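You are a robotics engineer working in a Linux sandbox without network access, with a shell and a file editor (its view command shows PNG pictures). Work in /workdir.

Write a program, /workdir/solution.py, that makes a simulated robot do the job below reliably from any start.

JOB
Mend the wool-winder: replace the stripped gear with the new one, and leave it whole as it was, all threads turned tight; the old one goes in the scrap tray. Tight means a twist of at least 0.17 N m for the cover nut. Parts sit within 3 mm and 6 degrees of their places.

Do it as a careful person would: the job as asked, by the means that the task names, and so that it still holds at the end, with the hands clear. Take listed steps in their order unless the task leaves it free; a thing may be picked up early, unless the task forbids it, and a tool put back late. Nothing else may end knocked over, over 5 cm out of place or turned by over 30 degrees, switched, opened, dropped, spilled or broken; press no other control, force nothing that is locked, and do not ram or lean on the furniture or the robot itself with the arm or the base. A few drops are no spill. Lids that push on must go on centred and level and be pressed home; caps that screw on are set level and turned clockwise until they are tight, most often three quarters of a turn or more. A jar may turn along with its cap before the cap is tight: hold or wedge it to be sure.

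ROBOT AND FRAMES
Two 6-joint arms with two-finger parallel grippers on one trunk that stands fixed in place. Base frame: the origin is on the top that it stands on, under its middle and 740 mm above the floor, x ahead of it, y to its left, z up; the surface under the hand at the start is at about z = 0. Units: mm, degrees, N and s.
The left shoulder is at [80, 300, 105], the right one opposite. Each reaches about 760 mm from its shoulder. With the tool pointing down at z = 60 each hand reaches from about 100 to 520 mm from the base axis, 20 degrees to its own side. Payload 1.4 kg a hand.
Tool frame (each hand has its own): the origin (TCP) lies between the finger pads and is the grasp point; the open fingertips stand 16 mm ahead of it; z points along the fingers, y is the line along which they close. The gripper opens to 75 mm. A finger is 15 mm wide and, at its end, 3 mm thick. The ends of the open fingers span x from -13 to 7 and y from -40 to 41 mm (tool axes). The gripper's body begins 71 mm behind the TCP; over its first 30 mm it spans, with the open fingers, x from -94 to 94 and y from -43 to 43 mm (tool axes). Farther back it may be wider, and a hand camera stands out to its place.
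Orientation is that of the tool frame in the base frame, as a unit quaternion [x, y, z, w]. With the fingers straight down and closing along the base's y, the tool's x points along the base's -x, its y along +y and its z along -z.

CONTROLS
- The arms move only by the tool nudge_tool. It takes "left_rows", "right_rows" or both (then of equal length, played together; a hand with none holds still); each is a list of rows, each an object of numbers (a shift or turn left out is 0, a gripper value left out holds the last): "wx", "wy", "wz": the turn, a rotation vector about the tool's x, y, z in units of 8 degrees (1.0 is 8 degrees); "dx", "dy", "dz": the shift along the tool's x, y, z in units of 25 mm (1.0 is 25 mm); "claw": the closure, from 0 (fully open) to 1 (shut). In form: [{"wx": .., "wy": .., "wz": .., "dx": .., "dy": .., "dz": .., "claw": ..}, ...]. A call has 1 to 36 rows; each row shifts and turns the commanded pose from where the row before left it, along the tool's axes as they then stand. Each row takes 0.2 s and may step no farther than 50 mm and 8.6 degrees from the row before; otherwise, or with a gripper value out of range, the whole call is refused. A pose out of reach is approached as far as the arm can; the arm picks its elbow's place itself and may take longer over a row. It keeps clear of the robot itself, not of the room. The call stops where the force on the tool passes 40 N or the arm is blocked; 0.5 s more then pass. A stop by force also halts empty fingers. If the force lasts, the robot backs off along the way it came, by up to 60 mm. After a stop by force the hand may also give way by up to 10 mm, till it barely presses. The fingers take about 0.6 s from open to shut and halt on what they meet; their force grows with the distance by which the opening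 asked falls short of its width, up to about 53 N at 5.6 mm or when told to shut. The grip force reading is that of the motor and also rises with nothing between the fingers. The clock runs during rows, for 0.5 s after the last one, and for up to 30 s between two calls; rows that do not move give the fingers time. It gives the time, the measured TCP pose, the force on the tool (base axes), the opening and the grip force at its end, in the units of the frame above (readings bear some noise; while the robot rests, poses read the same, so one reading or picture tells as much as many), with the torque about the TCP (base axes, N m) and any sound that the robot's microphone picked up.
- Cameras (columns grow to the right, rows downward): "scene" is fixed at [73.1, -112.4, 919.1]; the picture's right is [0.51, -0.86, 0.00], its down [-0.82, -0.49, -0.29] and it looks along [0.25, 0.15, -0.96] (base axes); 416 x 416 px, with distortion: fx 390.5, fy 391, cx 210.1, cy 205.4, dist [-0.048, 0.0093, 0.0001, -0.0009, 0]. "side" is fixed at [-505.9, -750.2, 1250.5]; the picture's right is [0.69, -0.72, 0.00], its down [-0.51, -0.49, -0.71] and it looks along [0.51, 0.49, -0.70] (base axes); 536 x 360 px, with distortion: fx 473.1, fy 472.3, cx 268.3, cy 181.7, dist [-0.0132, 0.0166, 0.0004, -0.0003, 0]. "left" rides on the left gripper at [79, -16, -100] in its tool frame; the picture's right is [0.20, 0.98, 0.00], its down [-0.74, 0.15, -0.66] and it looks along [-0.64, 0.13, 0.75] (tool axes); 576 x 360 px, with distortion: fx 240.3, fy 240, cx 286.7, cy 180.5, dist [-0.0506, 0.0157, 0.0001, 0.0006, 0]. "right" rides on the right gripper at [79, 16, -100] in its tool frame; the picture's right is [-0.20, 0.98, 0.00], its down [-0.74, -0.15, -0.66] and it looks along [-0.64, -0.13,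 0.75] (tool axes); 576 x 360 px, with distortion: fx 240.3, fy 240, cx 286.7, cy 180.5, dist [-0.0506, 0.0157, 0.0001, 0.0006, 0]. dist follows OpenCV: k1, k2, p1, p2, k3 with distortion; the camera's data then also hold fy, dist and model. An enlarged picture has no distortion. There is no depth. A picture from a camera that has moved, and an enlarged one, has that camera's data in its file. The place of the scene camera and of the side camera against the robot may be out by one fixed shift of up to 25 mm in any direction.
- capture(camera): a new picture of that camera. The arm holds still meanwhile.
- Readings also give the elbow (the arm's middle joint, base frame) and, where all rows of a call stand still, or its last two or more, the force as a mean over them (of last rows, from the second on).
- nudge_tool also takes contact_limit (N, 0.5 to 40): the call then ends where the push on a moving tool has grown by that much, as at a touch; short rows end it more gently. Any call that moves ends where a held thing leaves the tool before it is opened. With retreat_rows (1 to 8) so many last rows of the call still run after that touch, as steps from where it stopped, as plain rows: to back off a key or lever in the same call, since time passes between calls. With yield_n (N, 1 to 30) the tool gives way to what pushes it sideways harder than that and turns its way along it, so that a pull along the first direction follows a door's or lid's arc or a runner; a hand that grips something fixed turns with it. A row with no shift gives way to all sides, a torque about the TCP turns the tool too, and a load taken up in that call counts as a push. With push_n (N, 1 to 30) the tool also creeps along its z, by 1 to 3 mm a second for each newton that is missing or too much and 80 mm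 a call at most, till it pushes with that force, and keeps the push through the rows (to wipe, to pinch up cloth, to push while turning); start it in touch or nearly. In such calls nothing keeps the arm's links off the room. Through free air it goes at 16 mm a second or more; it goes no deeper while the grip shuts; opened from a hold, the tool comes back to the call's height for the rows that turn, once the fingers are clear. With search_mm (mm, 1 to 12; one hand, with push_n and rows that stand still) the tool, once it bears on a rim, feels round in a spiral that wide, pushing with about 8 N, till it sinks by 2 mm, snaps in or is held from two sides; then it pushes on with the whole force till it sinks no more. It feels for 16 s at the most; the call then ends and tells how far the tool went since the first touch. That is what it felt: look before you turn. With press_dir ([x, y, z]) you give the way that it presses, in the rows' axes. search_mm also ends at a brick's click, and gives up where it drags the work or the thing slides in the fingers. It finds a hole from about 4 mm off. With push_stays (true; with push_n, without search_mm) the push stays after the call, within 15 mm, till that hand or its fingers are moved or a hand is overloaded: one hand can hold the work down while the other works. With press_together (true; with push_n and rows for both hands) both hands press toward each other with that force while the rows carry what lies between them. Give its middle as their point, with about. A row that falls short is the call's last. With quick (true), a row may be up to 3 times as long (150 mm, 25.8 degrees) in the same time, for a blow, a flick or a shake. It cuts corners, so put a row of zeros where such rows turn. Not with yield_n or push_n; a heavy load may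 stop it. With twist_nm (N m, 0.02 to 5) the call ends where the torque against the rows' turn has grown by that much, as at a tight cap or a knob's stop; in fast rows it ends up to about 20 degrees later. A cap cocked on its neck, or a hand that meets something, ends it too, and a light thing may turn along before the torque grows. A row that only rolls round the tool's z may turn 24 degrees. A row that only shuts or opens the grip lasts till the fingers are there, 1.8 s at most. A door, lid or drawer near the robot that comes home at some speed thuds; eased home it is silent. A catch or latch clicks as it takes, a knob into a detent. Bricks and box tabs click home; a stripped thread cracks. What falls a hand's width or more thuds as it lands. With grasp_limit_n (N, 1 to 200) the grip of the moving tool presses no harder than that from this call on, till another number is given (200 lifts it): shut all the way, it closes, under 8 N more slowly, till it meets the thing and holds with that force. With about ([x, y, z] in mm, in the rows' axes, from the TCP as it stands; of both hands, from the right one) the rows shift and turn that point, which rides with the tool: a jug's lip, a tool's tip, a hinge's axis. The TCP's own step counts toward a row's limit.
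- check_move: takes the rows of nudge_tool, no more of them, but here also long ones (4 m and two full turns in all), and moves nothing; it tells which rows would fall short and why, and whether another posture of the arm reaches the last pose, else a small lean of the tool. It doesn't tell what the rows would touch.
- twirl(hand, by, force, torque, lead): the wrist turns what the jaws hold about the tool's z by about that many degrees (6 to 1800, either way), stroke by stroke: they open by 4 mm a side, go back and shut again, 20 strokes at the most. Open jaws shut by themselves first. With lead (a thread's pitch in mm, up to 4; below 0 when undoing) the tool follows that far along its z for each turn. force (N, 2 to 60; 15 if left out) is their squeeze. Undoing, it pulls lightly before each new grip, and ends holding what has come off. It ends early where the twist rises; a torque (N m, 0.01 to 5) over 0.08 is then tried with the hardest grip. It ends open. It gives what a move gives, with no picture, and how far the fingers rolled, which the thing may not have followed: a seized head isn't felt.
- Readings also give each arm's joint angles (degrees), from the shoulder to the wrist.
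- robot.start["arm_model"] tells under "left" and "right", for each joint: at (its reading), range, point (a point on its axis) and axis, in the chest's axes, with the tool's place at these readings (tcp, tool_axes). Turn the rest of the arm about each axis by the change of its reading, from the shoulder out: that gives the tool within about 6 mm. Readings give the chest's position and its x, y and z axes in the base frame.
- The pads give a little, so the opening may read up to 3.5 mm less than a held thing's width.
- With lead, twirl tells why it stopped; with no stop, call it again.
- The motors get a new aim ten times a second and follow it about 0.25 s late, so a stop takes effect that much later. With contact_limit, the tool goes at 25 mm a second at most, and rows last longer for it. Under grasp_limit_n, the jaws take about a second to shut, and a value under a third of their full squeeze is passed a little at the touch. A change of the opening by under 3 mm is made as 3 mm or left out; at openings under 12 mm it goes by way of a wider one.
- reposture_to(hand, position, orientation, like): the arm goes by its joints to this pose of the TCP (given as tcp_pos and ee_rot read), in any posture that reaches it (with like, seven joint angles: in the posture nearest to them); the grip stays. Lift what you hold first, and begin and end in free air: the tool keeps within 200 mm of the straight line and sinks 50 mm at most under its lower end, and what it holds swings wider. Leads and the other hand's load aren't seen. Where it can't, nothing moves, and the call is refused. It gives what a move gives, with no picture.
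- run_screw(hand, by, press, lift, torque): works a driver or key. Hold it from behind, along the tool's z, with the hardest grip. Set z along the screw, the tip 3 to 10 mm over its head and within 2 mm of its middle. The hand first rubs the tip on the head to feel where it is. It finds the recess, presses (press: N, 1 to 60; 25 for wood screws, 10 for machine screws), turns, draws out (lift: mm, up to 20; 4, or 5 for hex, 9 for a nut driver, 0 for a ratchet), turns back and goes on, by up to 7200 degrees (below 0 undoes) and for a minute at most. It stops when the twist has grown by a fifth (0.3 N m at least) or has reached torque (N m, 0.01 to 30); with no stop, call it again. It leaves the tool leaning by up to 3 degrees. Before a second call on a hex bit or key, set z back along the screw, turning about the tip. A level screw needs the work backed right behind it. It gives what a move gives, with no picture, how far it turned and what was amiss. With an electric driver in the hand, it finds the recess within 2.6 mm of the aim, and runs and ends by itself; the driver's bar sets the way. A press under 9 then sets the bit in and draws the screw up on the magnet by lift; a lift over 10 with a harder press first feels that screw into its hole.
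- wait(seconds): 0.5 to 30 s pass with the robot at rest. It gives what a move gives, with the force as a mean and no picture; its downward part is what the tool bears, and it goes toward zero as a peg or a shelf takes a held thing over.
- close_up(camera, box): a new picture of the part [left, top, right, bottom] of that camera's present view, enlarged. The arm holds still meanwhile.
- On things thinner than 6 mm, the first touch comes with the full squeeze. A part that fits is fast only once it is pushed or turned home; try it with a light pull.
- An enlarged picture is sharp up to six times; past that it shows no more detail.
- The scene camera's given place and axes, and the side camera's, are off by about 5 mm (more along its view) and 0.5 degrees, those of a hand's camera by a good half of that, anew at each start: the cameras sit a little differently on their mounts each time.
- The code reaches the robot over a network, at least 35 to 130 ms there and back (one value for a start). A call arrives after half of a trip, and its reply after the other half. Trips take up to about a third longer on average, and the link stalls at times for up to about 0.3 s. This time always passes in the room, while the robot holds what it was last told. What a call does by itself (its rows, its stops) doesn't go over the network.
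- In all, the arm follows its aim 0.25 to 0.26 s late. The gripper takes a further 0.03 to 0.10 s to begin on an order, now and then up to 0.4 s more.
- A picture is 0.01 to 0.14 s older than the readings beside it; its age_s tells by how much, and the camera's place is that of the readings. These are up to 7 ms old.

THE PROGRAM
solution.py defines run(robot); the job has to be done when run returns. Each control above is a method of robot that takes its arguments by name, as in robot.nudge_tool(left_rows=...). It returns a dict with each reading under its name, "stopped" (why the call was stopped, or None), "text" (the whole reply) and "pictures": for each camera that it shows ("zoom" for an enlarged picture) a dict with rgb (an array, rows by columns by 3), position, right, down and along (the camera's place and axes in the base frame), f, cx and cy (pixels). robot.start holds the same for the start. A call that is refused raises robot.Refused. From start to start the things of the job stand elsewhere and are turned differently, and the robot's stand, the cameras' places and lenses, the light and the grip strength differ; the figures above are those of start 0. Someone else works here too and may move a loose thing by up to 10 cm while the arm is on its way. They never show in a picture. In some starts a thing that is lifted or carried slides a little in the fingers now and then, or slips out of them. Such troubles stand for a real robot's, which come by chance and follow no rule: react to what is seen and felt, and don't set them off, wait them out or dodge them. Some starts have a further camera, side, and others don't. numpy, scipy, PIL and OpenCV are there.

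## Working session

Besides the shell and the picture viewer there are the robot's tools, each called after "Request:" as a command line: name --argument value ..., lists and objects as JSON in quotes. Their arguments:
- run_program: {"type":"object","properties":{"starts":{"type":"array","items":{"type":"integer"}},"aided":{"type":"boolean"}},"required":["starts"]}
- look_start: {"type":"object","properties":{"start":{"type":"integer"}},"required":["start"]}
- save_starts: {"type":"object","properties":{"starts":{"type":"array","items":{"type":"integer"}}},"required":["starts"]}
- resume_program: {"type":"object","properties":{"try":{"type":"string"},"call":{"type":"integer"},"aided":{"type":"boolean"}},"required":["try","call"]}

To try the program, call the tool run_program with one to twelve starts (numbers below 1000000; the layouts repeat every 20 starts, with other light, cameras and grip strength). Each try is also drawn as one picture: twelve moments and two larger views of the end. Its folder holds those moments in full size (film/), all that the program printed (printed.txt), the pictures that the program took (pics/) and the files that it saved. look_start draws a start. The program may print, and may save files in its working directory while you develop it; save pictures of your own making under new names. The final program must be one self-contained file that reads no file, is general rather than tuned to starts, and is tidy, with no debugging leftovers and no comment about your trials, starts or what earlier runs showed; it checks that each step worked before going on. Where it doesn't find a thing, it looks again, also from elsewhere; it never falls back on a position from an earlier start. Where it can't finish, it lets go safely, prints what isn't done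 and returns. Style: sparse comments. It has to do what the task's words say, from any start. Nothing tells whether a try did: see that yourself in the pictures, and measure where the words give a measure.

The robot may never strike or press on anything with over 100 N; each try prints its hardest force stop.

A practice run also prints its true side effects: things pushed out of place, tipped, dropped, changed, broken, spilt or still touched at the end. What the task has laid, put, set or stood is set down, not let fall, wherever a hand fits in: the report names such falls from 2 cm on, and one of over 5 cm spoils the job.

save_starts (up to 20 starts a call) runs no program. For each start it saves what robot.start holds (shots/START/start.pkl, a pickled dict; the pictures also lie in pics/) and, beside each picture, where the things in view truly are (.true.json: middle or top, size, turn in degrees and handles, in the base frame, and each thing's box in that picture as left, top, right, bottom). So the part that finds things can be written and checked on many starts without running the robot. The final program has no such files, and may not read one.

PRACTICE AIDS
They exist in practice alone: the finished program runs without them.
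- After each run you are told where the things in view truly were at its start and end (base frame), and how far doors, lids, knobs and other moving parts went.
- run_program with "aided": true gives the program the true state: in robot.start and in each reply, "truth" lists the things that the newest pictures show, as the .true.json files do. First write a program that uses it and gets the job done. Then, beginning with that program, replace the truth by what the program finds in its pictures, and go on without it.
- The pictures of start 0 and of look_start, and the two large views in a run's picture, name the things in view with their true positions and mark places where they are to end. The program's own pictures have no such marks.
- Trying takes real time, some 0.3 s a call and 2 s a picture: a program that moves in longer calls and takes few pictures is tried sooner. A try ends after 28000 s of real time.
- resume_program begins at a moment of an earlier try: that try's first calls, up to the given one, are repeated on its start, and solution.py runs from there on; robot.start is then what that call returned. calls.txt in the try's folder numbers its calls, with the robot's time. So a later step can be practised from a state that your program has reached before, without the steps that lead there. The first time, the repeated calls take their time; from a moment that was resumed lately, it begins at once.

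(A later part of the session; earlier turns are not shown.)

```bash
    @staticmethod
    def grip(arm, part, width, force):
        arm.jaws(0, force)
        arm.gripped = arm.width
        if abs(arm.width - width) > 3.5:
            say('   width', arm.width)
            part.lost = True
            raise Setback(f'the fingers have missed the {part.name}')

    def seize(self, arm, part, grasp, width=None):
        self.approach(arm, part, grasp, width or part.width)
        self.grip(arm, part, width or part.width, 40)
        self.assign(part, arm)
        part.T[1, 3] -= put(part.T, grasp[:3, 3])[1]

    def sight_held(self, arm):
        return self.sight(arm, arm.held, (1.2, 1.2, 1.2, 1, 1, 4)) or self.sight(arm, arm.held, (5, 5, 5, 8, 8, 8))

    def check_grip(self, arm):
        if not self.sight_held(arm):
            self.headroom = 20
            raise Setback(f'the {arm.held.name} has shifted in the fingers')

    @staticmethod
    def lift(arm, mm):
        """Raise the hand gently; if something holds it back, it returns."""
        start = arm.pose()
        if any(arm.go(arm.leaned(raised(start, mm)), 2, contact_limit=8) for _ in range(3)):
            return True
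        arm.go(start, 2)
        return False

    def pick_up(self, arm, part, place=None):
        """Take a loose part; if it lies too far off, the other arm fetches it first."""
        if not self.reaches(arm, part.T):
            if not self.reaches(arm.other, part.T):
                part.lost = True
                raise Setback(f'the {part.name} is out of reach')
            self.pick_up(arm.other, part)
            self.set_down(arm.other, self.parking(arm.other, True))
        self.make_way_for(arm)
        self.locate(arm, part)
        if not self.reaches(arm, part.T) and self.reaches(arm.other, part.T):
            raise Setback(f'the {part.name} lies too far off')
        self.seize(arm, part, self.grasps(arm, part, [part.T] + [place] * (place is not None))[0])
        arm.go(raised(arm.pose(), 16))
        self.check_grip(arm)

    def let_go(self, arm, holder):
        part, grasp = arm.held, inv(arm.held.T)
        self.assign(part, holder)
        part.lost, self.blocked = True, []
        arm.jaws(self.opening(arm.gripped))
        arm.go(arm.leaned(backed(arm.pose(), part.standoff(grasp))))

    def set_down(self, arm, place):
        part = arm.held
        self.blocked.append((part, place))
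        self.travel(arm, raised(place @ inv(part.T), 18 + self.headroom))
        unsure = not self.sight_held(arm)
        T = place @ inv(part.T)
        self.travel(arm, raised(T, 11 + self.headroom))
        if not -11 < arm.lower(T, 14) < 9 + 15 * unsure:
            raise Setback(f'the {part.name} does not come to stand at its place')
        self.let_go(arm, None)
        if not self.sight(arm, part) or tilt_of(part.T) > 8:
            raise Setback(f'the {part.name} does not stand upright yet')
        part.lost = False
        tell(self, part.name, cam=arm.name)

    def offer(self, arm, seat):
        """Bring the held part square over its peg, by sight; gives the tool's pose for its seat."""
        part = arm.held
        for height in [HUB_TOP + 12] + [part.peg + 2.5] * 4:
            over = raised(seat, height - seat[2, 3])
            goal = arm.leaned(self.belief.winder() @ over @ inv(part.T))
            self.travel(arm, goal)
            arm.settle(goal, 0.3)
            if not self.sight_winder(arm):
                raise Setback('the winder is not to be seen')
            self.check_grip(arm)
            miss = untwist(inv(self.belief.winder() @ over) @ self.pose_of(part))
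            say('   offer', height, miss)
            if height < HUB_TOP + 12 and norm(miss[:2]) + np.radians(abs(miss[5])) * part.half[0] / 2 < 0.7:
                break
        return self.belief.winder() @ seat @ inv(part.T)

    def slip_on(self, arm, seat):
        """Lower the held part onto its peg, trying anew if it lands on the peg's end; gives the tool's pose for its seat."""
        part = arm.held
        for _ in range(3):
            T = self.offer(arm, seat)
            if arm.lower(T, 2) < part.peg - seat[2, 3] - 1.5:
                return T
        raise Setback(f'the {part.name} does not go onto its peg')


E
cat > src/h_seeking.py <<'E'
# ---------------------------------------------------------------- seeking and recovering

class Seeking(Handling):
    """Finding things anew, and putting right what has gone wrong."""

    def __init__(self, robot):
        super().__init__(robot)
        self.scene_shift = None

    def scene(self):
        """The scene camera's view with the arms out of it, and that camera's pose."""
        for arm in self.arms:
            self.rest(arm)
        view = View(self.robot.capture(camera='scene')['pictures']['scene'])
        return view, view.T if self.scene_shift is None else self.scene_shift @ view.T

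    def survey(self, marks, z, yaws, step, scene=None):
        T, score = search(*(scene or self.scene()), marks, z, self.board[:2, 3], (190, 400), yaws, step)
        say('   survey %.2f' % score, brief(T))
        return T

    def find_winder(self):
        arm = self.left
        for afresh in (False, True):
            if afresh:
                yaws = yaw_of(self.belief.winder()) + np.arange(-60, 61, 10)
                self.belief.set_winder(self.survey(MARKS['base'], 0, yaws, 12))
            self.make_way_for(arm)
            for T in self.viewpoints(arm, self.belief.winder()[:3, 3], 40, 155, (0, 45, -45))[:2]:
                self.travel(arm, T)
                if self.sight_winder(arm, afresh):
                    return
        raise Setback('the winder is not to be seen')

    def seen_on_peg(self, part):
        arm, last, seat = self.left, self.pose_of(part), self.belief.winder() @ part.seat
        if norm((last - seat)[:2, 3]) < 40:
            guess = flat(*seat[:3, 3] + (0, 0, 2), yaw_of(seat if part.long else last))
            self.assign(part, 'winder', guess)
            arm.jaws(75)
            for T in self.viewpoints(arm, seat[:3, 3], 10, seat[2, 3] + part.height + 40, (0, 60, -60, 100, -100))[:2]:
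                self.travel(arm, T)
                if self.sight_winder(arm) and self.sight(arm, part, (1.5, 1.5, 4, 2, 2, 4)) and self.on_peg(part):
                    return True
        self.assign(part, None, last)
        return False

    def candidates(self, part):
        """Points where the scene camera shows something like the part, the likeliest first."""
        sheet, found = self.sheet(*self.scene(), part, self.board[:3, 3]), []
        turns = attitudes([0], 20, range(0, 180, 10)) if part.long else attitudes((0, 95), 20)
        for x, y in product(range(-420, 421, 120), (-150, -30, 90)):
            middle = put(self.board, (x, y, 25))
            score, _, spot = match_shape([sheet], part.chunks, turns, middle, (60, 60, 24), 4, BOARD_TOP, 45)[0]
            found.append((score - max(0, norm(spot[:2] - part.T[:2, 3]) - 120) / 700, spot))
        found.sort(key=lambda item: -item[0])
        say('   candidates', [('%.2f' % s, p) for s, p in found[:4]])
        spots = [spot for _, spot in found[:3]] + [put(part.T, (0, 0, part.height / 2))]
        return [spot for k, spot in enumerate(spots) if all(norm((spot - other)[:2]) > 25 for other in spots[:k])]

    def examine(self, part, point):
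        """How well the part's shape shows near a point, seen from three sides, its pose there and the arm used."""
        arm = min(self.arms, key=lambda arm: max(norm(point[:2] - arm.foot), 420))
        self.make_way_for(arm)
        arm.jaws(75)
        sheets = []
        for T in self.viewpoints(arm, point, 55, 135, (0, 85, -85, 45, -45, 110, -110))[:3]:
            self.travel(arm, T)
            views = arm.look([] if part.long else [(point, 80 + np.hypot(2 * part.half[1], part.height))], part.long)
            sheets += [self.sheet(view, arm.camera(), part, point) for view in views]
        keep_sheets(self, part, point, sheets)
        if len(sheets) < 2:
            return 0, part.T, arm
        return *self.likeliest_pose(part, point, sheets), arm

    def likeliest_pose(self, part, point, sheets):
        ground, step = BOARD_TOP * self.on_board(point), part.half[1] / 6
        yaws = yaw_of(part.T) + np.arange(-80, 91, 10) if part.long else [yaw_of(part.T)]
        top = 180 if part in (self.cone, self.old, self.new) else 30 if part.long else 90
        turns, found = attitudes(range(0, top + 1, 30), 30, yaws), []
        middle = np.r_[point[:2], ground + 36]
        for score, T, spot in match_shape(sheets, part.chunks, turns, middle, (36, 36, 36), step, ground, 60)[:4]:
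            for degrees in (12, 8, 5, 3):
                turns = [T[:3, :3] @ turn(degrees * np.array(v))
                         for v in product((0, -1, 1), (0, -1, 1), (0, -0.5, 0.5) if part.long else [0])]
                score, T, spot = match_shape(sheets, part.chunks, turns, spot, (9, 9, 9), step / 2, ground, 60)[0]
            found.append((score, T))
        say('   shapes', [('%.2f' % s, brief(T), '%.0f' % tilt_of(T)) for s, T in found])
        return max(found, key=lambda item: item[0])

    def find(self, part):
        for point in self.candidates(part):
            score, T, arm = self.examine(part, point)
            if score > 0.55:
                part.T = T
                self.sight(arm, part, (3, 3, 3, 4, 4, 5))
                return
        raise Setback(f'the {part.name} is nowhere to be seen')

    def any_grasp(self, part):
        """An arm, a grasp and its width for a part that lies anyhow, as near along its axis as can be."""
        ground, options = BOARD_TOP * self.on_board(part.T[:3, 3]), []
        for (height, width), yaw, pitch in product(part.holds, part.yaws, range(-135, 136, 5)):
            grasp = part.grasp(yaw, pitch, height)
            T = part.T @ grasp
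            if tilt_of(T) > 126:
                options.append((abs(pitch) + 0.3 * (180 - tilt_of(T)) + 20 * abs(T[2, 1]), grasp, width))
        points, found = [self.obstacles(arm, [part], False) for arm in self.arms], []
        for cost, grasp, width in sorted(options, key=lambda item: item[0]):
            if found and cost > min(item[0] for item in found):
                break
            T = part.T @ grasp
            hand = put(T, np.vstack([solid.points for solid in hand_solids(round(self.opening(width)))]))
            if hand[:, 2].min() > ground + 1 and self.clearance(part.skin, [grasp], width + 6) > 0.3:
                for arm, around in zip(self.arms, points):
                    ease = self.ease(arm, T, width, around) if norm(T[:2, 3] - arm.foot) > 130 else 0
                    if ease > 0:
                        found.append((cost + 10 * (1 - ease) + 2 * (arm is self.right), arm, grasp, width))
        if not found:
            raise Setback(f'the hands have no room at the {part.name}')
        return min(found, key=lambda item: item[0])[1:]

    def retrieve(self, part):
        """Find a lost part and, unless it is on its peg or scrapped, stand it at a free place."""
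        if not self.seen_on_peg(part):
            self.find(part)
            tell(self, part.name)
            if self.on_peg(part):
                self.assign(part, 'winder')
            elif not (part is self.old and self.in_tray(part)):
                arm, grasp, width = self.any_grasp(part)
                say('   fetch', arm.name, 'pitch %.0f' % (180 - tilt_of(grasp)), brief(part.T @ grasp), width)
                self.make_way_for(arm)
                self.seize(arm, part, grasp, width)
                if not self.lift(arm, 20):
                    self.let_go(arm, None)
                    raise Setback(f'the {part.name} is caught')
                self.sight_held(arm)
                self.set_down(arm, self.parking(arm))
                if part is self.cone:
                    part.T = flat(*part.T[:3, 3], yaw_of(self.belief.winder()))
        part.lost = False

    def free_hands(self):
        for arm in self.arms:
            part = arm.held
            if arm.emptied():
                T = self.pose_of(part)
                self.assign(part, None, flat(*T[:2, 3], BOARD_TOP, yaw_of(T)))
                part.lost, self.blocked = True, []
            arm.relax()
            if arm.held and self.on_peg(part):
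                self.let_go(arm, 'winder')
                continue
            if not arm.held and arm.width > 5:
                arm.jaws(min(75, arm.width + 10))
            rise = np.clip(150 - arm.pose()[2, 3], 0, 10 if arm.held else 25)
            arm.go(arm.leaned(raised(arm.pose(), rise)), 3, contact_limit=10)
        for arm in self.arms:
            if arm.held:
                self.make_way_for(arm)
                self.set_down(arm, self.parking(arm))

    def recover(self):
        self.free_hands()
        if self.scene_shift is not None:
            self.find_winder()
        for part in self.parts:
            if part.lost:
                self.retrieve(part)


E
cat > /tmp/ed3.py <<'E'
import sys; sys.path.insert(0,'/tmp')
from sub import sub
sub('src/f_hand.py','''    def reading_for(self, T, q):''','''    def through(self, corners):
        return [T for A, B in zip(corners, corners[1:]) if norm(untwist(inv(A) @ B)) > 0.1 for T in self.line(A, B)]

    def reading_for(self, T, q):''')
s=open('/workdir/src/i_job.py').read()
a=s.index('    def hold_poses('); b=s.index('    def hold_down(')
middle=s[a:b]
head='''# ---------------------------------------------------------------- the job

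class Job(Seeking):
    def __init__(self, robot):
        super().__init__(robot)
        self.span, self.unseen = (0, 0), 0

    def prepare(self):
        """Find the things in the scene camera, then learn the hands' cameras and the arms' errors."""
        self.scene_shift = None
        for arm in self.arms:
            arm.jaws(75)
        scene = self.scene()
        self.board, score = search(*scene, MARKS['board'], BOARD_TOP, (300, 0), (100, 200), range(-102, -77, 4), 8)
        say('   board %.2f' % score)
        if score < 0.2:
            raise Setback('the board is not to be seen')
        surveyed = self.survey(MARKS['base'] + MARKS['winder'], 0, range(-180, 180, 10), 12, scene)
        self.tray.T = self.survey(MARKS['tray'], BOARD_TOP, range(-180, 0, 12), 10, scene)
        self.new.T = self.survey(MARKS['new gear'], BOARD_TOP, [0], 5, scene)
        self.belief.set_winder(surveyed)
        for arm in self.arms:
            for y in (400, 340, 280):
                self.travel(arm, downward((230, y * np.sign(arm.foot[1]), 150), 0))
                if arm.find_fingertips():
                    break
            else:
                raise Setback('a camera does not show its fingertips')
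        for arm, x, back, roll in ((self.left, -40, 40, 0), (self.left, -90, 40, 45), (self.left, 40, 40, -45),
                                   (self.right, 60, 110, 0), (self.right, 100, 70, -50)):
            self.make_way_for(arm)
            for T in self.viewpoints(arm, put(self.belief.winder(), (x, 0, 0)), back, 155, [roll]):
                self.travel(arm, T)
                fit, centre, _ = self.fit_winder(arm, roll == 0)
                if fit:
                    self.belief.update(arm, fit, centre)
                elif roll == 0:
                    raise Setback('the winder is not to be seen')
        self.rest(self.right)
        shift = self.scene_shift = frame((self.belief.winder() - surveyed)[:3, 3])
        self.board, self.tray.T, self.new.T = shift @ self.board, shift @ self.tray.T, shift @ self.new.T

'''
tail='''    def hold_down(self, spots, grasp):
        """The right hand presses the winder to the board."""
        arm, winder, least = self.right, self.belief.winder(), 0
        arm.jaws(0, 20)
        for _, room, T, tip in self.hold_poses(arm, spots, [grasp, raised(grasp, 26)]):
            if room > least:
                say('   hold', room, brief(T), put(inv(winder) @ T, tip))
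                if self.allowed_together(T, grasp):
                    break
                least = min(room + 2, 49)
        else:
            raise Setback('there is no room to hold the winder down')
        for height in (70, 25):
            self.travel(arm, arm.leaned(raised(self.belief.winder() @ inv(winder) @ T, height)))
            self.sight_winder(arm)
        T = self.belief.winder() @ inv(winder) @ T
        arm.go(raised(T, 6))
        arm.settle(raised(T, 6), 0.8)
        if abs(arm.lower(T, 7)) > 5:
            raise Setback('the right hand has missed the winder')
        T = arm.pose()
        for force in (8, 16, 24):
            arm.bear(T, -force, tip)

    def pull_off(self, part, spots):
        if part.holder != 'winder':
            return
        arm, other, seated = self.left, self.right, self.pose_of(part)
        self.make_way_for(arm)
        grasps = self.grasps(arm, part, [seated])
        grasp = min(grasps[:len(grasps) * 3 // 4 + 1], key=lambda G: put(G, hand_skin(75))[:, 0].max())
        arm.jaws(self.opening(part.width))
        self.travel(arm, arm.leaned(backed(seated @ grasp, part.standoff(grasp))))
        if not self.sight_winder(arm) or norm((self.pose_of(part) - seated)[:3, 3]) > 10:
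            raise Setback('the winder is not where it was')
        self.hold_down(spots, seated @ grasp)
        self.seize(arm, part, grasp)
        T, arm.heard = arm.pose(), ''
        for force in range(4, 45, 4):
            if not other.strain or other.force[2] < 7:
                raise Setback('the right hand does not hold the winder down')
            arm.bear(T, force)
            if 'pop' in arm.heard or (arm.pose() - T)[2, 3] > 7 or arm.force[2] < -28:
                break
        if 'pop' not in arm.heard and arm.force[2] < -5:
            raise Setback(f'the {part.name} does not come off')
        arm.strain = None
        arm.go(raised(T, 22), 4)
        tell(self, 'base', part.name)
        other.relax()
        other.go(raised(other.pose(), 12), 4)
        self.rest(other)
        self.check_grip(arm)
        self.set_down(arm, self.parking(arm))

    def lift_off(self, part, shared=False):
        if part.holder != 'winder':
            return
        arm = self.left
        self.make_way_for(arm)
        self.seize(arm, part, self.grasps(arm, part, [self.pose_of(part)])[0])
        if not self.lift(arm, part.peg + 6 - part.seat[2, 3]):
            raise Setback(f'the {part.name} sticks')
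        self.check_grip(arm)
        self.set_down(arm, self.parking(arm, shared))

    def find_tray(self, arm):
        for T in self.viewpoints(arm, self.tray.T[:3, 3], -10, 115, (0, 60, -60, 105, -105))[:2]:
            self.travel(arm, T)
            view = arm.look()[0]
            tray, score = search(view, arm.camera(), MARKS['tray'], BOARD_TOP, self.tray.T[:2, 3], (120, 120),
                                 yaw_of(self.tray.T) + np.arange(-30, 31, 10), 8, self.screens(arm.camera(), [self.tray]))
            say('   tray', '%.2f' % score, brief(tray), 'was', brief(self.tray.T))
            if score > 0.3:
                self.tray.T = tray
                return True
        return False

    def scrap(self, part):
        arm = self.right
        if self.in_tray(part):
            return
        self.make_way_for(arm)
        if not self.find_tray(arm):
            self.tray.T = self.survey(MARKS['tray'], BOARD_TOP, range(-180, 0, 12), 10)
            raise Setback('the scrap tray is not where it was')
        self.pick_up(arm, part)
        for _ in range(2):
            places = [flat(*self.tray.T[:2, 3], BOARD_TOP + 4, yaw) for yaw in range(0, 360, 15)]
            place = self.easiest(arm, part, [(T, [T @ inv(part.T)]) for T in places])[0]
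            self.travel(arm, raised(place @ inv(part.T), 32))
        self.set_down(arm, place)
        if not self.in_tray(part):
            raise Setback(f'the {part.name} is not in the scrap tray')

    def check_seat(self, part):
        arm = self.left
        if not (self.sight_winder(arm) and self.sight(arm, part, (1.5, 1.5, 2, 1, 1, 4)) and self.seated(part)):
            raise Setback(f'the {part.name} is not in its seat')
        tell(self, 'base', part.name)
        part.T, part.lost = part.seat @ flat(0, 0, 0, yaw_of(inv(part.seat) @ part.T)), False

    def lay_on(self, part):
        if part.holder == 'winder' and self.seated(part):
            return
        arm = self.left
        self.lift_off(part)
        self.pick_up(arm, part, self.belief.winder() @ part.seat if part.period == 360 else None)
        seats = [part.seat @ flat(0, 0, 0, yaw) for yaw in range(0, 360, part.period)]
        self.slip_on(arm, self.easiest(arm, part, [(S, [self.belief.winder() @ S @ inv(part.T)]) for S in seats])[0])
        self.let_go(arm, 'winder')
        self.check_seat(part)

    def press_on(self, part):
        arm = self.left
        if part.holder == 'winder':
            self.seize(arm, part, self.grasps(arm, part, [self.pose_of(part)])[0])
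            T = arm.pose()
        else:
            self.pick_up(arm, part, self.belief.winder() @ part.seat)
            T, arm.heard = self.slip_on(arm, part.seat), ''
        for force in range(4, 41, 4):
            home = 'snap' in arm.heard
            arm.bear(raised(T, (arm.pose() - T)[2, 3]), -force)
            if home or arm.force[2] > 30:
                break
        arm.strain = arm.strain and (T, arm.strain[1])
        arm.relax()
        self.let_go(arm, 'winder')
        self.check_seat(part)

    def nut_grasp(self, nut, yaw, rise=None):
        rise = np.clip(nut.T[2, 3] - NUT_FOOT, 0, THREAD) if rise is None else rise
        return downward(put(self.belief.winder() @ nut.seat @ nut.grasp(0), (0, 0, -rise)), yaw)

    def plan_strokes(self, nut, around=None):
        """Find the tool's yaws between which the hand can turn a nut: the widest span, or that around a yaw."""
        arm, points, spans = self.left, self.obstacles(self.left, [nut]), [[]]
        points = points[points[:, 2] > NUT_FOOT + 1]
        for yaw in arm.azimuth(put(self.belief.winder(), nut.seat[:3, 3])) + np.arange(-120, 121, 4):
            low, high = (self.nut_grasp(nut, yaw, rise) for rise in (0, THREAD))
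            if self.clearance(points, [low], nut.width + 8) > 6 and min(arm.slack(low), arm.slack(high)) > 3.5:
                spans[-1].append(yaw)
            else:
                spans.append([])
        spans = [span for span in spans if len(span) > 7 and (around is None or span[0] < around < span[-1])]
        if not spans:
            raise Setback('the hand has no room to turn the cover nut')
        widest = max(spans, key=len)
        self.span, self.unseen = (widest[0], widest[-1]), 0
        say('   span %.0f %.0f' % self.span)

    def grip_nut(self, nut, sense, firm):
        """Take a new grip, from which the hand can turn a nut farthest one way; gives its pose and that angle."""
        arm = self.left
        arm.jaws(nut.width + 8)
        if self.unseen > 450:
            self.sight_winder(arm)
            self.plan_strokes(nut, np.mean(self.span))
        first, last = self.span[::sense]
        T = self.nut_grasp(nut, first)
        arm.go(T)
        arm.settle(T, 0.8, 2)
        self.grip(arm, nut, nut.width, 200 if firm else 25)
        return T, last - first

    def turn_nut(self, nut, T, by, push=0.0, **options):
        """Turn the gripped nut from the tool's pose T along its thread; gives the last pose aimed at."""
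        arm, stud = self.left, frame(put(self.belief.winder(), nut.seat[:3, 3]))
        poses = [stud @ flat(0, 0, PITCH * angle / 360, angle) @ inv(stud) @ T
                 for angle in np.linspace(0, by, int(abs(by) / 8.2) + 2)[1:]]
        arm.follow([arm.bearing(P, np.array([0, 0, -push])) for P in poses] if push else poses, T, **options)
        turned = by / 2 + wrap(tool_yaw(arm.pose()) - tool_yaw(T) - by / 2)
        nut.T = nut.T @ flat(0, 0, PITCH * turned / 360, turned)
        self.unseen += abs(turned) + 450 * (norm((arm.pose() - poses[-1])[:2, 3]) > 2.5)
        say('   turned %.0f of %.0f rise %.2f' % (turned, by, nut.T[2, 3] - NUT_FOOT), (arm.pose() - poses[-1])[:3, 3], arm.force, arm.torque, arm.width)
        return poses[-1]

    def nut_comes_off(self, nut):
        """Try to lift the nut; the camera tells whether the winder stays behind."""
        arm, start = self.left, self.left.pose()
        if not self.lift(arm, 11):
            return False
        fit, _, _ = self.fit_winder(arm)
        say('   lifted', fit and (arm.camera() @ fit.T @ nut.seat)[2, 3] - NUT_FOOT, arm.force)
        if fit and (arm.camera() @ fit.T @ nut.seat)[2, 3] < NUT_FOOT + 5:
            return True
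        arm.go(start, 2)
        return False

    def unscrew(self, nut):
        if nut.holder != 'winder':
            return
        arm, turned, tried = self.left, 0, -360
        nut.T = nut.seat @ flat(0, 0, np.clip(nut.T[2, 3] - NUT_FOOT, 0, THREAD), yaw_of(nut.T))
        self.make_way_for(arm)
        self.plan_strokes(nut)
        self.approach(arm, nut, inv(self.pose_of(nut)) @ self.nut_grasp(nut, np.mean(self.span)), nut.width)
        self.plan_strokes(nut, np.mean(self.span))
        (T, by), nut.fast = self.grip_nut(nut, 1, True), False
        while turned < 12 * 360:
            stiff = turned > 0 and arm.torque[2] < -0.18
            if (stiff or nut.T[2, 3] > NUT_FOOT + THREAD - 0.1) and turned > tried + 200:
                if self.nut_comes_off(nut):
                    break
                tried = turned
            if turned:
                T, by = self.grip_nut(nut, 1, stiff)
            T, turned = self.turn_nut(nut, T, by), turned + by
            nut.T[2, 3] = min(nut.T[2, 3], NUT_FOOT + THREAD)
        else:
            raise Setback('the cover nut does not come off')
        self.assign(nut, arm, arm.pose() @ inv(T) @ self.pose_of(nut))
        arm.jaws(0, 40)
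        self.check_grip(arm)
        self.set_down(arm, self.parking(arm))

    def tighten(self, nut, idle):
        """Creep on till the twist, less what the wrist reads when idle, is well over the one asked."""
        arm, felt = self.left, [0, 0]
        T, by = self.grip_nut(nut, -1, True)
        for step in range(int(-by / 2.5)):
            T = self.turn_nut(nut, T, -2.5)
            felt.append(arm.torque[2] - idle)
            if np.mean(felt[-3:]) > 1.5 * TIGHT:
                return True
            if step > 10 and np.mean(felt[-3:]) < 0.4 * TIGHT or step > 24:
                break
        return False

    def screw_on(self, nut):
        if nut.fast and nut.holder == 'winder' and self.seated(nut):
            return
        arm, idle, turned = self.left, [], 0
        self.unscrew(nut)
        self.pick_up(arm, nut)
        self.plan_strokes(nut)
        seat = nut.seat @ flat(0, 0, 0, self.span[1] - 4 - tool_yaw(self.belief.winder() @ nut.seat @ inv(nut.T)))
        T = self.slip_on(arm, seat)
        self.plan_strokes(nut, np.mean(self.span))
        T, by = raised(T, (arm.pose() - T)[2, 3]), -np.ptp(self.span) / 2
        self.assign(nut, 'winder', self.belief.winder() @ raised(seat, THREAD))
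        while not nut.fast:
            if turned > 12 * 360:
                raise Setback('the cover nut does not get tight')
            if turned:
                T, by = self.grip_nut(nut, -1, False)
            self.turn_nut(nut, T, by, 3.0 * (turned < 400), twist_nm=0.13)
            turned -= by
            if not arm.stopped and arm.torque[2] < 0.18:
                idle.append(arm.torque[2])
            else:
                nut.fast = self.tighten(nut, np.median(idle or [0.05]))
        nut.T[2, 3], nut.lost = NUT_FOOT, True
        arm.jaws(nut.width + 8)
        arm.go(raised(arm.pose(), 26))
        self.check_seat(nut)

    def withdraw(self):
        for arm in self.arms:
            self.rest(arm)

    def abandon(self):
        """Lower what is still held till it meets something, and let it go."""
        for arm in self.arms:
            if arm.held and not arm.emptied():
                arm.lower(raised(arm.pose(), -arm.lowest(arm.pose(), arm.held)), 10)
            if arm.held:
                self.let_go(arm, None)

    def attempt(self, step, things=(), remedy=None, tries=8):
        """Do a step; after a setback, apply the remedy and try anew."""
        for count in range(tries):
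            try:
                if count and remedy:
                    remedy()
                say('=====', step.__name__, getattr(things[0], 'name', '') if things else '', 'n', self.robot.n, 't %.0f' % self.robot.t, time.strftime('%H:%M:%S'))
                step(*things)
                self.headroom = 0
                checkpoint(self, step.__name__)
                return True
            except (Setback, self.robot.Refused, np.linalg.LinAlgError) as trouble:
                print('Setback:', trouble)
                say('SETBACK', trouble); tell(self, *[p.name for p in self.parts if p.lost or p in things or p is self.base]); checkpoint(self, 'setback')
        return False

    def plan(self):
        return [('find the things', self.prepare),
                ('take the cone off', self.pull_off, self.cone, [(112, -8, 19.7)]),
                ('take the hand wheel off', self.pull_off, self.wheel, [(47, 0, NUT_FOOT), (76, 0, NUT_FOOT + 18)]),
                *[('undo a cover nut', self.unscrew, nut) for nut in self.nuts],
                ('take the cover off', self.lift_off, self.cover),
                ('take the stripped gear out', self.lift_off, self.old, True),
                ('put it in the scrap tray', self.scrap, self.old),
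                ('fit the new gear', self.lay_on, self.new),
                ('put the cover on', self.lay_on, self.cover),
                *[('screw a cover nut tight', self.screw_on, nut) for nut in self.nuts],
                ('press the hand wheel on', self.press_on, self.wheel),
                ('press the cone on', self.press_on, self.cone)]

    def work(self, steps):
        while steps and self.attempt(steps[0][1], steps[0][2:], self.recover):
            steps.pop(0)
        if steps:
            print('Not done:', '; '.join(step[0] for step in steps))
            if not self.attempt(self.free_hands, tries=2):
                self.attempt(self.abandon, tries=2)
        self.attempt(self.withdraw, (), self.free_hands, 3)


def run(robot):
    job = Job(robot)
    job.work(job.plan())
'''
open('/workdir/src/i_job.py','w').write(head+middle+tail)
E
python3 /tmp/ed3.py; sed -i 's/say|record|checkpoint|tell|keep_fit/say|record|checkpoint|tell|keep_fit|keep_sheets/' build.sh; ./build.sh exp/full.py; ls src; python3 -m pyflakes solution.py 2>&1 | head
```

```text
a_head.py
b_shapes.py
c_model.py
d_fit.py
d_marks.py
d_outline.py
e_arm.py
f_hand.py
g_bench.py
h_handling.py
h_seeking.py
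i_job.py
python3.13: No module named pyflakes
```

```bash
cd /workdir; cat build.sh; wc -l src/* exp/*.py; cat src/a_head.py src/b_shapes.py
```

```text
#!/bin/bash
# build.sh            -> final solution.py ;  build.sh exp/x.py -> dev build
cd /workdir
if [ -z "$1" ]; then cat src/[a-z]_*.py | grep -Ev '^\s*(say|record|checkpoint|tell|keep_fit|keep_sheets)\(' | python3 -c "import sys; print(sys.stdin.read().rstrip())" > solution.py
else cat src/[a-z]_*.py exp/harness.py "$@" > solution.py; fi
python3 -m py_compile solution.py && rm -rf __pycache__
    74 src/a_head.py
   163 src/b_shapes.py
    64 src/c_model.py
   218 src/d_fit.py
    12 src/d_marks.py
    69 src/d_outline.py
   124 src/e_arm.py
   187 src/f_hand.py
   200 src/g_bench.py
   316 src/h_handling.py
   172 src/h_seeking.py
   384 src/i_job.py
    67 exp/base.py
    42 exp/bundle.py
    97 exp/dbg.py
    26 exp/e1.py
    48 exp/e2.py
    38 exp/e3.py
    16 exp/e4.py
    32 exp/e5.py
    54 exp/e6.py
    28 exp/e7.py
    61 exp/e8.py
     4 exp/e9.py
     4 exp/full.py
    82 exp/harness.py
    58 exp/mock.py
    45 exp/vis0.py
  2685 total
from functools import lru_cache
from itertools import product

import cv2
import numpy as np
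from scipy.spatial import ConvexHull
from scipy.spatial.transform import Rotation

inv = np.linalg.inv
norm = np.linalg.norm


# ---------------------------------------------------------------- frames

def frame(p=(0, 0, 0), R=None):
    T = np.eye(4)
    T[:3, 3] = p
    if R is not None:
        T[:3, :3] = R
    return T


def turn(degrees):
    return Rotation.from_rotvec(np.array(degrees, float), degrees=True).as_matrix()


def turn_of(R):
    return Rotation.from_matrix(R[:3, :3]).as_rotvec(degrees=True)


def flat(x, y, z=0.0, yaw=0.0):
    return frame((x, y, z), turn((0, 0, yaw)))


def raised(T, dz):
    return frame((0, 0, dz)) @ T


def backed(T, mm):
    return T @ frame((0, 0, -mm))


def yaw_of(T):
    return float(np.degrees(np.arctan2(T[1, 0] - T[0, 1], T[0, 0] + T[1, 1])))


def tilt_of(T):
    return float(np.degrees(np.arccos(np.clip(T[2, 2], -1, 1))))


def twist(v):
    return frame(v[:3], turn(v[3:]))


def untwist(T):
    return np.r_[T[:3, 3], turn_of(T)]


def put(T, points):
    return np.asarray(points, float) @ T[:3, :3].T + T[:3, 3]


def wrap(angle, period=360.0):
    return (angle + period / 2) % period - period / 2


def unit(v):
    return v / np.maximum(norm(v, axis=-1, keepdims=True), 1e-9)


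def ramp(value, low, high):
    return np.clip((value - low) / (high - low), 0, 1)


# ---------------------------------------------------------------- solids
# edges() gives rows of: point, tangent, outward normal, 1 on the outline (0.5 if vague), edge number.

def planes_of(points):
    return np.unique(np.round(ConvexHull(points).equations, 4), axis=0)


def skin_of(solids, spacing=5.0):
    """Points spread over the hulls of the solids."""
    found = []
    for solid in solids:
        for a, b, c in solid.points[ConvexHull(solid.points).simplices]:
            n = int(max(norm(b - a), norm(c - a), norm(c - b)) / spacing) + 1
            u, v = np.nonzero(np.add.outer(range(n + 1), range(n + 1)) <= n)
            found.append(a + np.outer(u / n, b - a) + np.outer(v / n, c - a))
    points = np.vstack(found)
    points = points[np.argsort(-points[:, 2], kind='stable')]
    return points[np.unique(np.round(points / spacing * 1.3), axis=0, return_index=True)[1]]


def gap_to(hulls, points):
    """The least distance of the points from convex solids, each given by its planes."""
    return min((points @ planes[:, :3].T + planes[:, 3]).max(1).min(initial=99.0) for planes in hulls)


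def edge_rows(P, tangent, out, outline, number):
    n = len(P)
    return np.c_[P, np.broadcast_to(tangent, (n, 3)), np.broadcast_to(out, (n, 3)),
                 np.broadcast_to(outline, n), np.full(n, number)]


class Hull:
    """A convex solid. Its outline counts, save along its lowest face, where it is cut from a larger one."""

    def __init__(self, points, look=None):
        self.points, self.look = np.array(points, float), look
        self.chunks, self.pieces = [self.points], [planes_of(self.points)]

    def edges(self, eye, step):
        hull, rows = ConvexHull(self.points), [np.zeros((0, 11))]
        facing = hull.equations[:, :3] @ eye + hull.equations[:, 3] > 0
        for face in np.flatnonzero(facing):
            for k, other in enumerate(hull.neighbors[face]):
                i, j = np.sort(np.delete(hull.simplices[face], k))
                a, b = self.points[i], self.points[j]
                cut = max(a[2], b[2]) == self.points[:, 2].min()
                count = 0 if facing[other] or cut else int(np.ceil(norm(b - a) / step))
                share = (np.arange(count)[:, None] + 0.5) / max(count, 1)
                rows.append(edge_rows(a + share * (b - a), unit(b - a),
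                                      unit(hull.equations[face, :3] + hull.equations[other, :3]), 1, 50 * i + j))
        return np.vstack(rows)


class Block(Hull):
    """A box. The sides of a shiny one mirror what is near, so only the edges of its top count."""

    def __init__(self, low, high, look, rounding=0.0, shiny=False):
        self.low, self.high = np.array(low, float), np.array(high, float)
        self.rounding, self.shiny = rounding, shiny
        super().__init__([(x, y, z) for x in (low[0], high[0]) for y in (low[1], high[1])
                          for z in (low[2], high[2])], look)

    def edges(self, eye, step):
        middle, half = (self.low + self.high) / 2, (self.high - self.low) / 2 - self.rounding
        axes, rows = np.eye(3), [np.zeros((0, 11))]
        for number, (a, i, j) in enumerate((a, i, j) for a in range(3) for i in (-1, 1) for j in (-1, 1)):
            n1, n2 = i * axes[(a + 1) % 3], j * axes[(a + 2) % 3]
            start = middle + (n1 + n2) * half
            facing = int(n1 @ (eye - start) > self.rounding) + int(n2 @ (eye - start) > self.rounding)
            count = int(2 * (half[a] - 0.5) / step)
            if facing and count and (not self.shiny or (n1 + n2)[2] > 0):
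                out = unit(n1 + n2)
                if facing == 1:
                    across = unit(np.cross(axes[a], eye - start))
                    out = across * np.sign(across @ out)
                along = ((np.arange(count) + 0.5) * 2 / count - 1) * (half[a] - 0.5)
                P = start + self.rounding * out + along[:, None] * axes[a]
                rows.append(edge_rows(P, axes[a], (n1 + n2) * (1, 1, 0) if self.shiny and facing == 2 else out,
                                      1 if facing == 1 else 0.5 * self.shiny, number))
        return np.vstack(rows)


class Lathe:
    """A turned solid; its profile of (radius, height) runs from the foot up. An inner one has no outline."""

    def __init__(self, profile, look, at=(0, 0), creases=True, inner=False):
        self.look, self.at, self.creases, self.outer = look, np.array([at[0], at[1], 0.0]), creases, not inner
        self.profile = np.array([(0, profile[0][1])] + list(profile) + [(0, profile[-1][1])], float)
        a = np.arange(20) * np.pi / 10
        rings = [np.c_[r * np.cos(a), r * np.sin(a), np.full(20, z)] + self.at for r, z in profile]
        self.points = np.vstack(rings)
        self.chunks = [np.vstack(pair) for pair in zip(rings, rings[1:]) if pair[1][0, 2] > pair[0][0, 2]]
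        self.pieces = [planes_of(chunk) for chunk in self.chunks]

    def edges(self, eye, step):
        eye = eye - self.at
        run = unit(np.diff(self.profile, axis=0))
        normals = np.c_[run[:, 1], -run[:, 0]]
        rows, up = [np.zeros((0, 11))], np.array([0, 0, 1.0])
        for i in range(1, len(self.profile) - 1):
            r, z = self.profile[i]
            a = np.linspace(0, 2 * np.pi, max(12, int(2 * np.pi * r / step)), endpoint=False)
            radial = np.c_[np.cos(a), np.sin(a), 0 * a]
            P = r * radial + z * up
            n1, n2 = (n[0] * radial + n[1] * up for n in normals[i - 1:i + 1])
            sight = unit(eye - P)
            f1, f2 = (n1 * sight).sum(1), (n2 * sight).sum(1)
            convex = run[i - 1, 0] * run[i, 1] - run[i - 1, 1] * run[i, 0] > 0
            outline = ((f1 > 0) != (f2 > 0)) & convex
            keep = outline | ((np.minimum(f1, f2) > 0.15) & (run[i - 1] @ run[i] < 0.85) & self.creases)
            rows.append(edge_rows(P[keep] + self.at, np.cross(up, radial[keep]), unit(n1 + n2)[keep],
                                  outline[keep] & self.outer, i))
            (r2, z2), (nr, nz) = self.profile[i + 1], normals[i]
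            count = int((z2 - z) / step)
            cosine = (r - nz * (eye[2] - z) / nr) / max(norm(eye[:2]), 1e-6) if count > 0 else 2
            if abs(cosine) < 1:
                share = (np.arange(count)[:, None] + 0.5) / count
                for side in (-1, 1):
                    a = np.arctan2(eye[1], eye[0]) + side * np.arccos(cosine)
                    radial = np.array([np.cos(a), np.sin(a), 0])
                    low, high = r * radial + z * up, r2 * radial + z2 * up
                    rows.append(edge_rows(low + share * (high - low) + self.at, unit(high - low),
                                          nr * radial + nz * up, self.outer, 100 + i))
        return np.vstack(rows)


class Teeth(Lathe):
    """A toothed disc with one tooth toward +x."""

    def __init__(self, count, root, tip, height, look):
        super().__init__([(tip, 0), (tip, height)], look)
        a = (np.arange(count)[:, None] + (-0.3, -0.12, 0.12, 0.3)).ravel() * 2 * np.pi / count
        self.corners = np.c_[np.cos(a), np.sin(a), 0 * a] * np.tile((root, tip, tip, root), count)[:, None]

    def edges(self, eye, step):
        following, up = np.roll(self.corners, -1, 0), np.array([0, 0, 1.0])
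        P, along = (self.corners + following) / 2, unit(following - self.corners)
        out = np.cross(along, up)
        facing, near = (out * (eye - P)).sum(1) > 0, unit(P) @ unit(eye * (1, 1, 0))
        flank = facing & (near > 0.7)
        back, front = self.profile[[0, -1] if eye[2] > 0 else [-1, 0], 1]
        return np.vstack([edge_rows(P + front * up, along, out, ~facing & (near < 0), 0),
                          edge_rows(P[flank] + back * up, along[flank], out[flank], 1, 1)])


def prism(sides, profile, look):
    a = np.arange(sides) * 2 * np.pi / sides
    return Hull(np.vstack([np.c_[r * np.cos(a), r * np.sin(a), np.full(sides, z)] for r, z in profile]), look)


def hidden(solid, eye, points, margin):
    """Which points lie behind the solid, grown by the margin, as seen from the eye."""
    result = np.zeros(len(points), bool)
    for planes in solid.pieces:
        at_eye = planes[:, :3] @ eye + planes[:, 3] - margin
        slope = (points - eye) @ planes[:, :3].T
        t = -at_eye / np.where(np.abs(slope) < 1e-9, 1e-9, slope)
        enter = np.where(slope < -1e-9, t, 0).max(1)
        leave = np.where(slope >= -1e-9, t, 1).min(1)
        result |= np.maximum(enter, 0) < np.minimum(leave, 1)
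    return result
```

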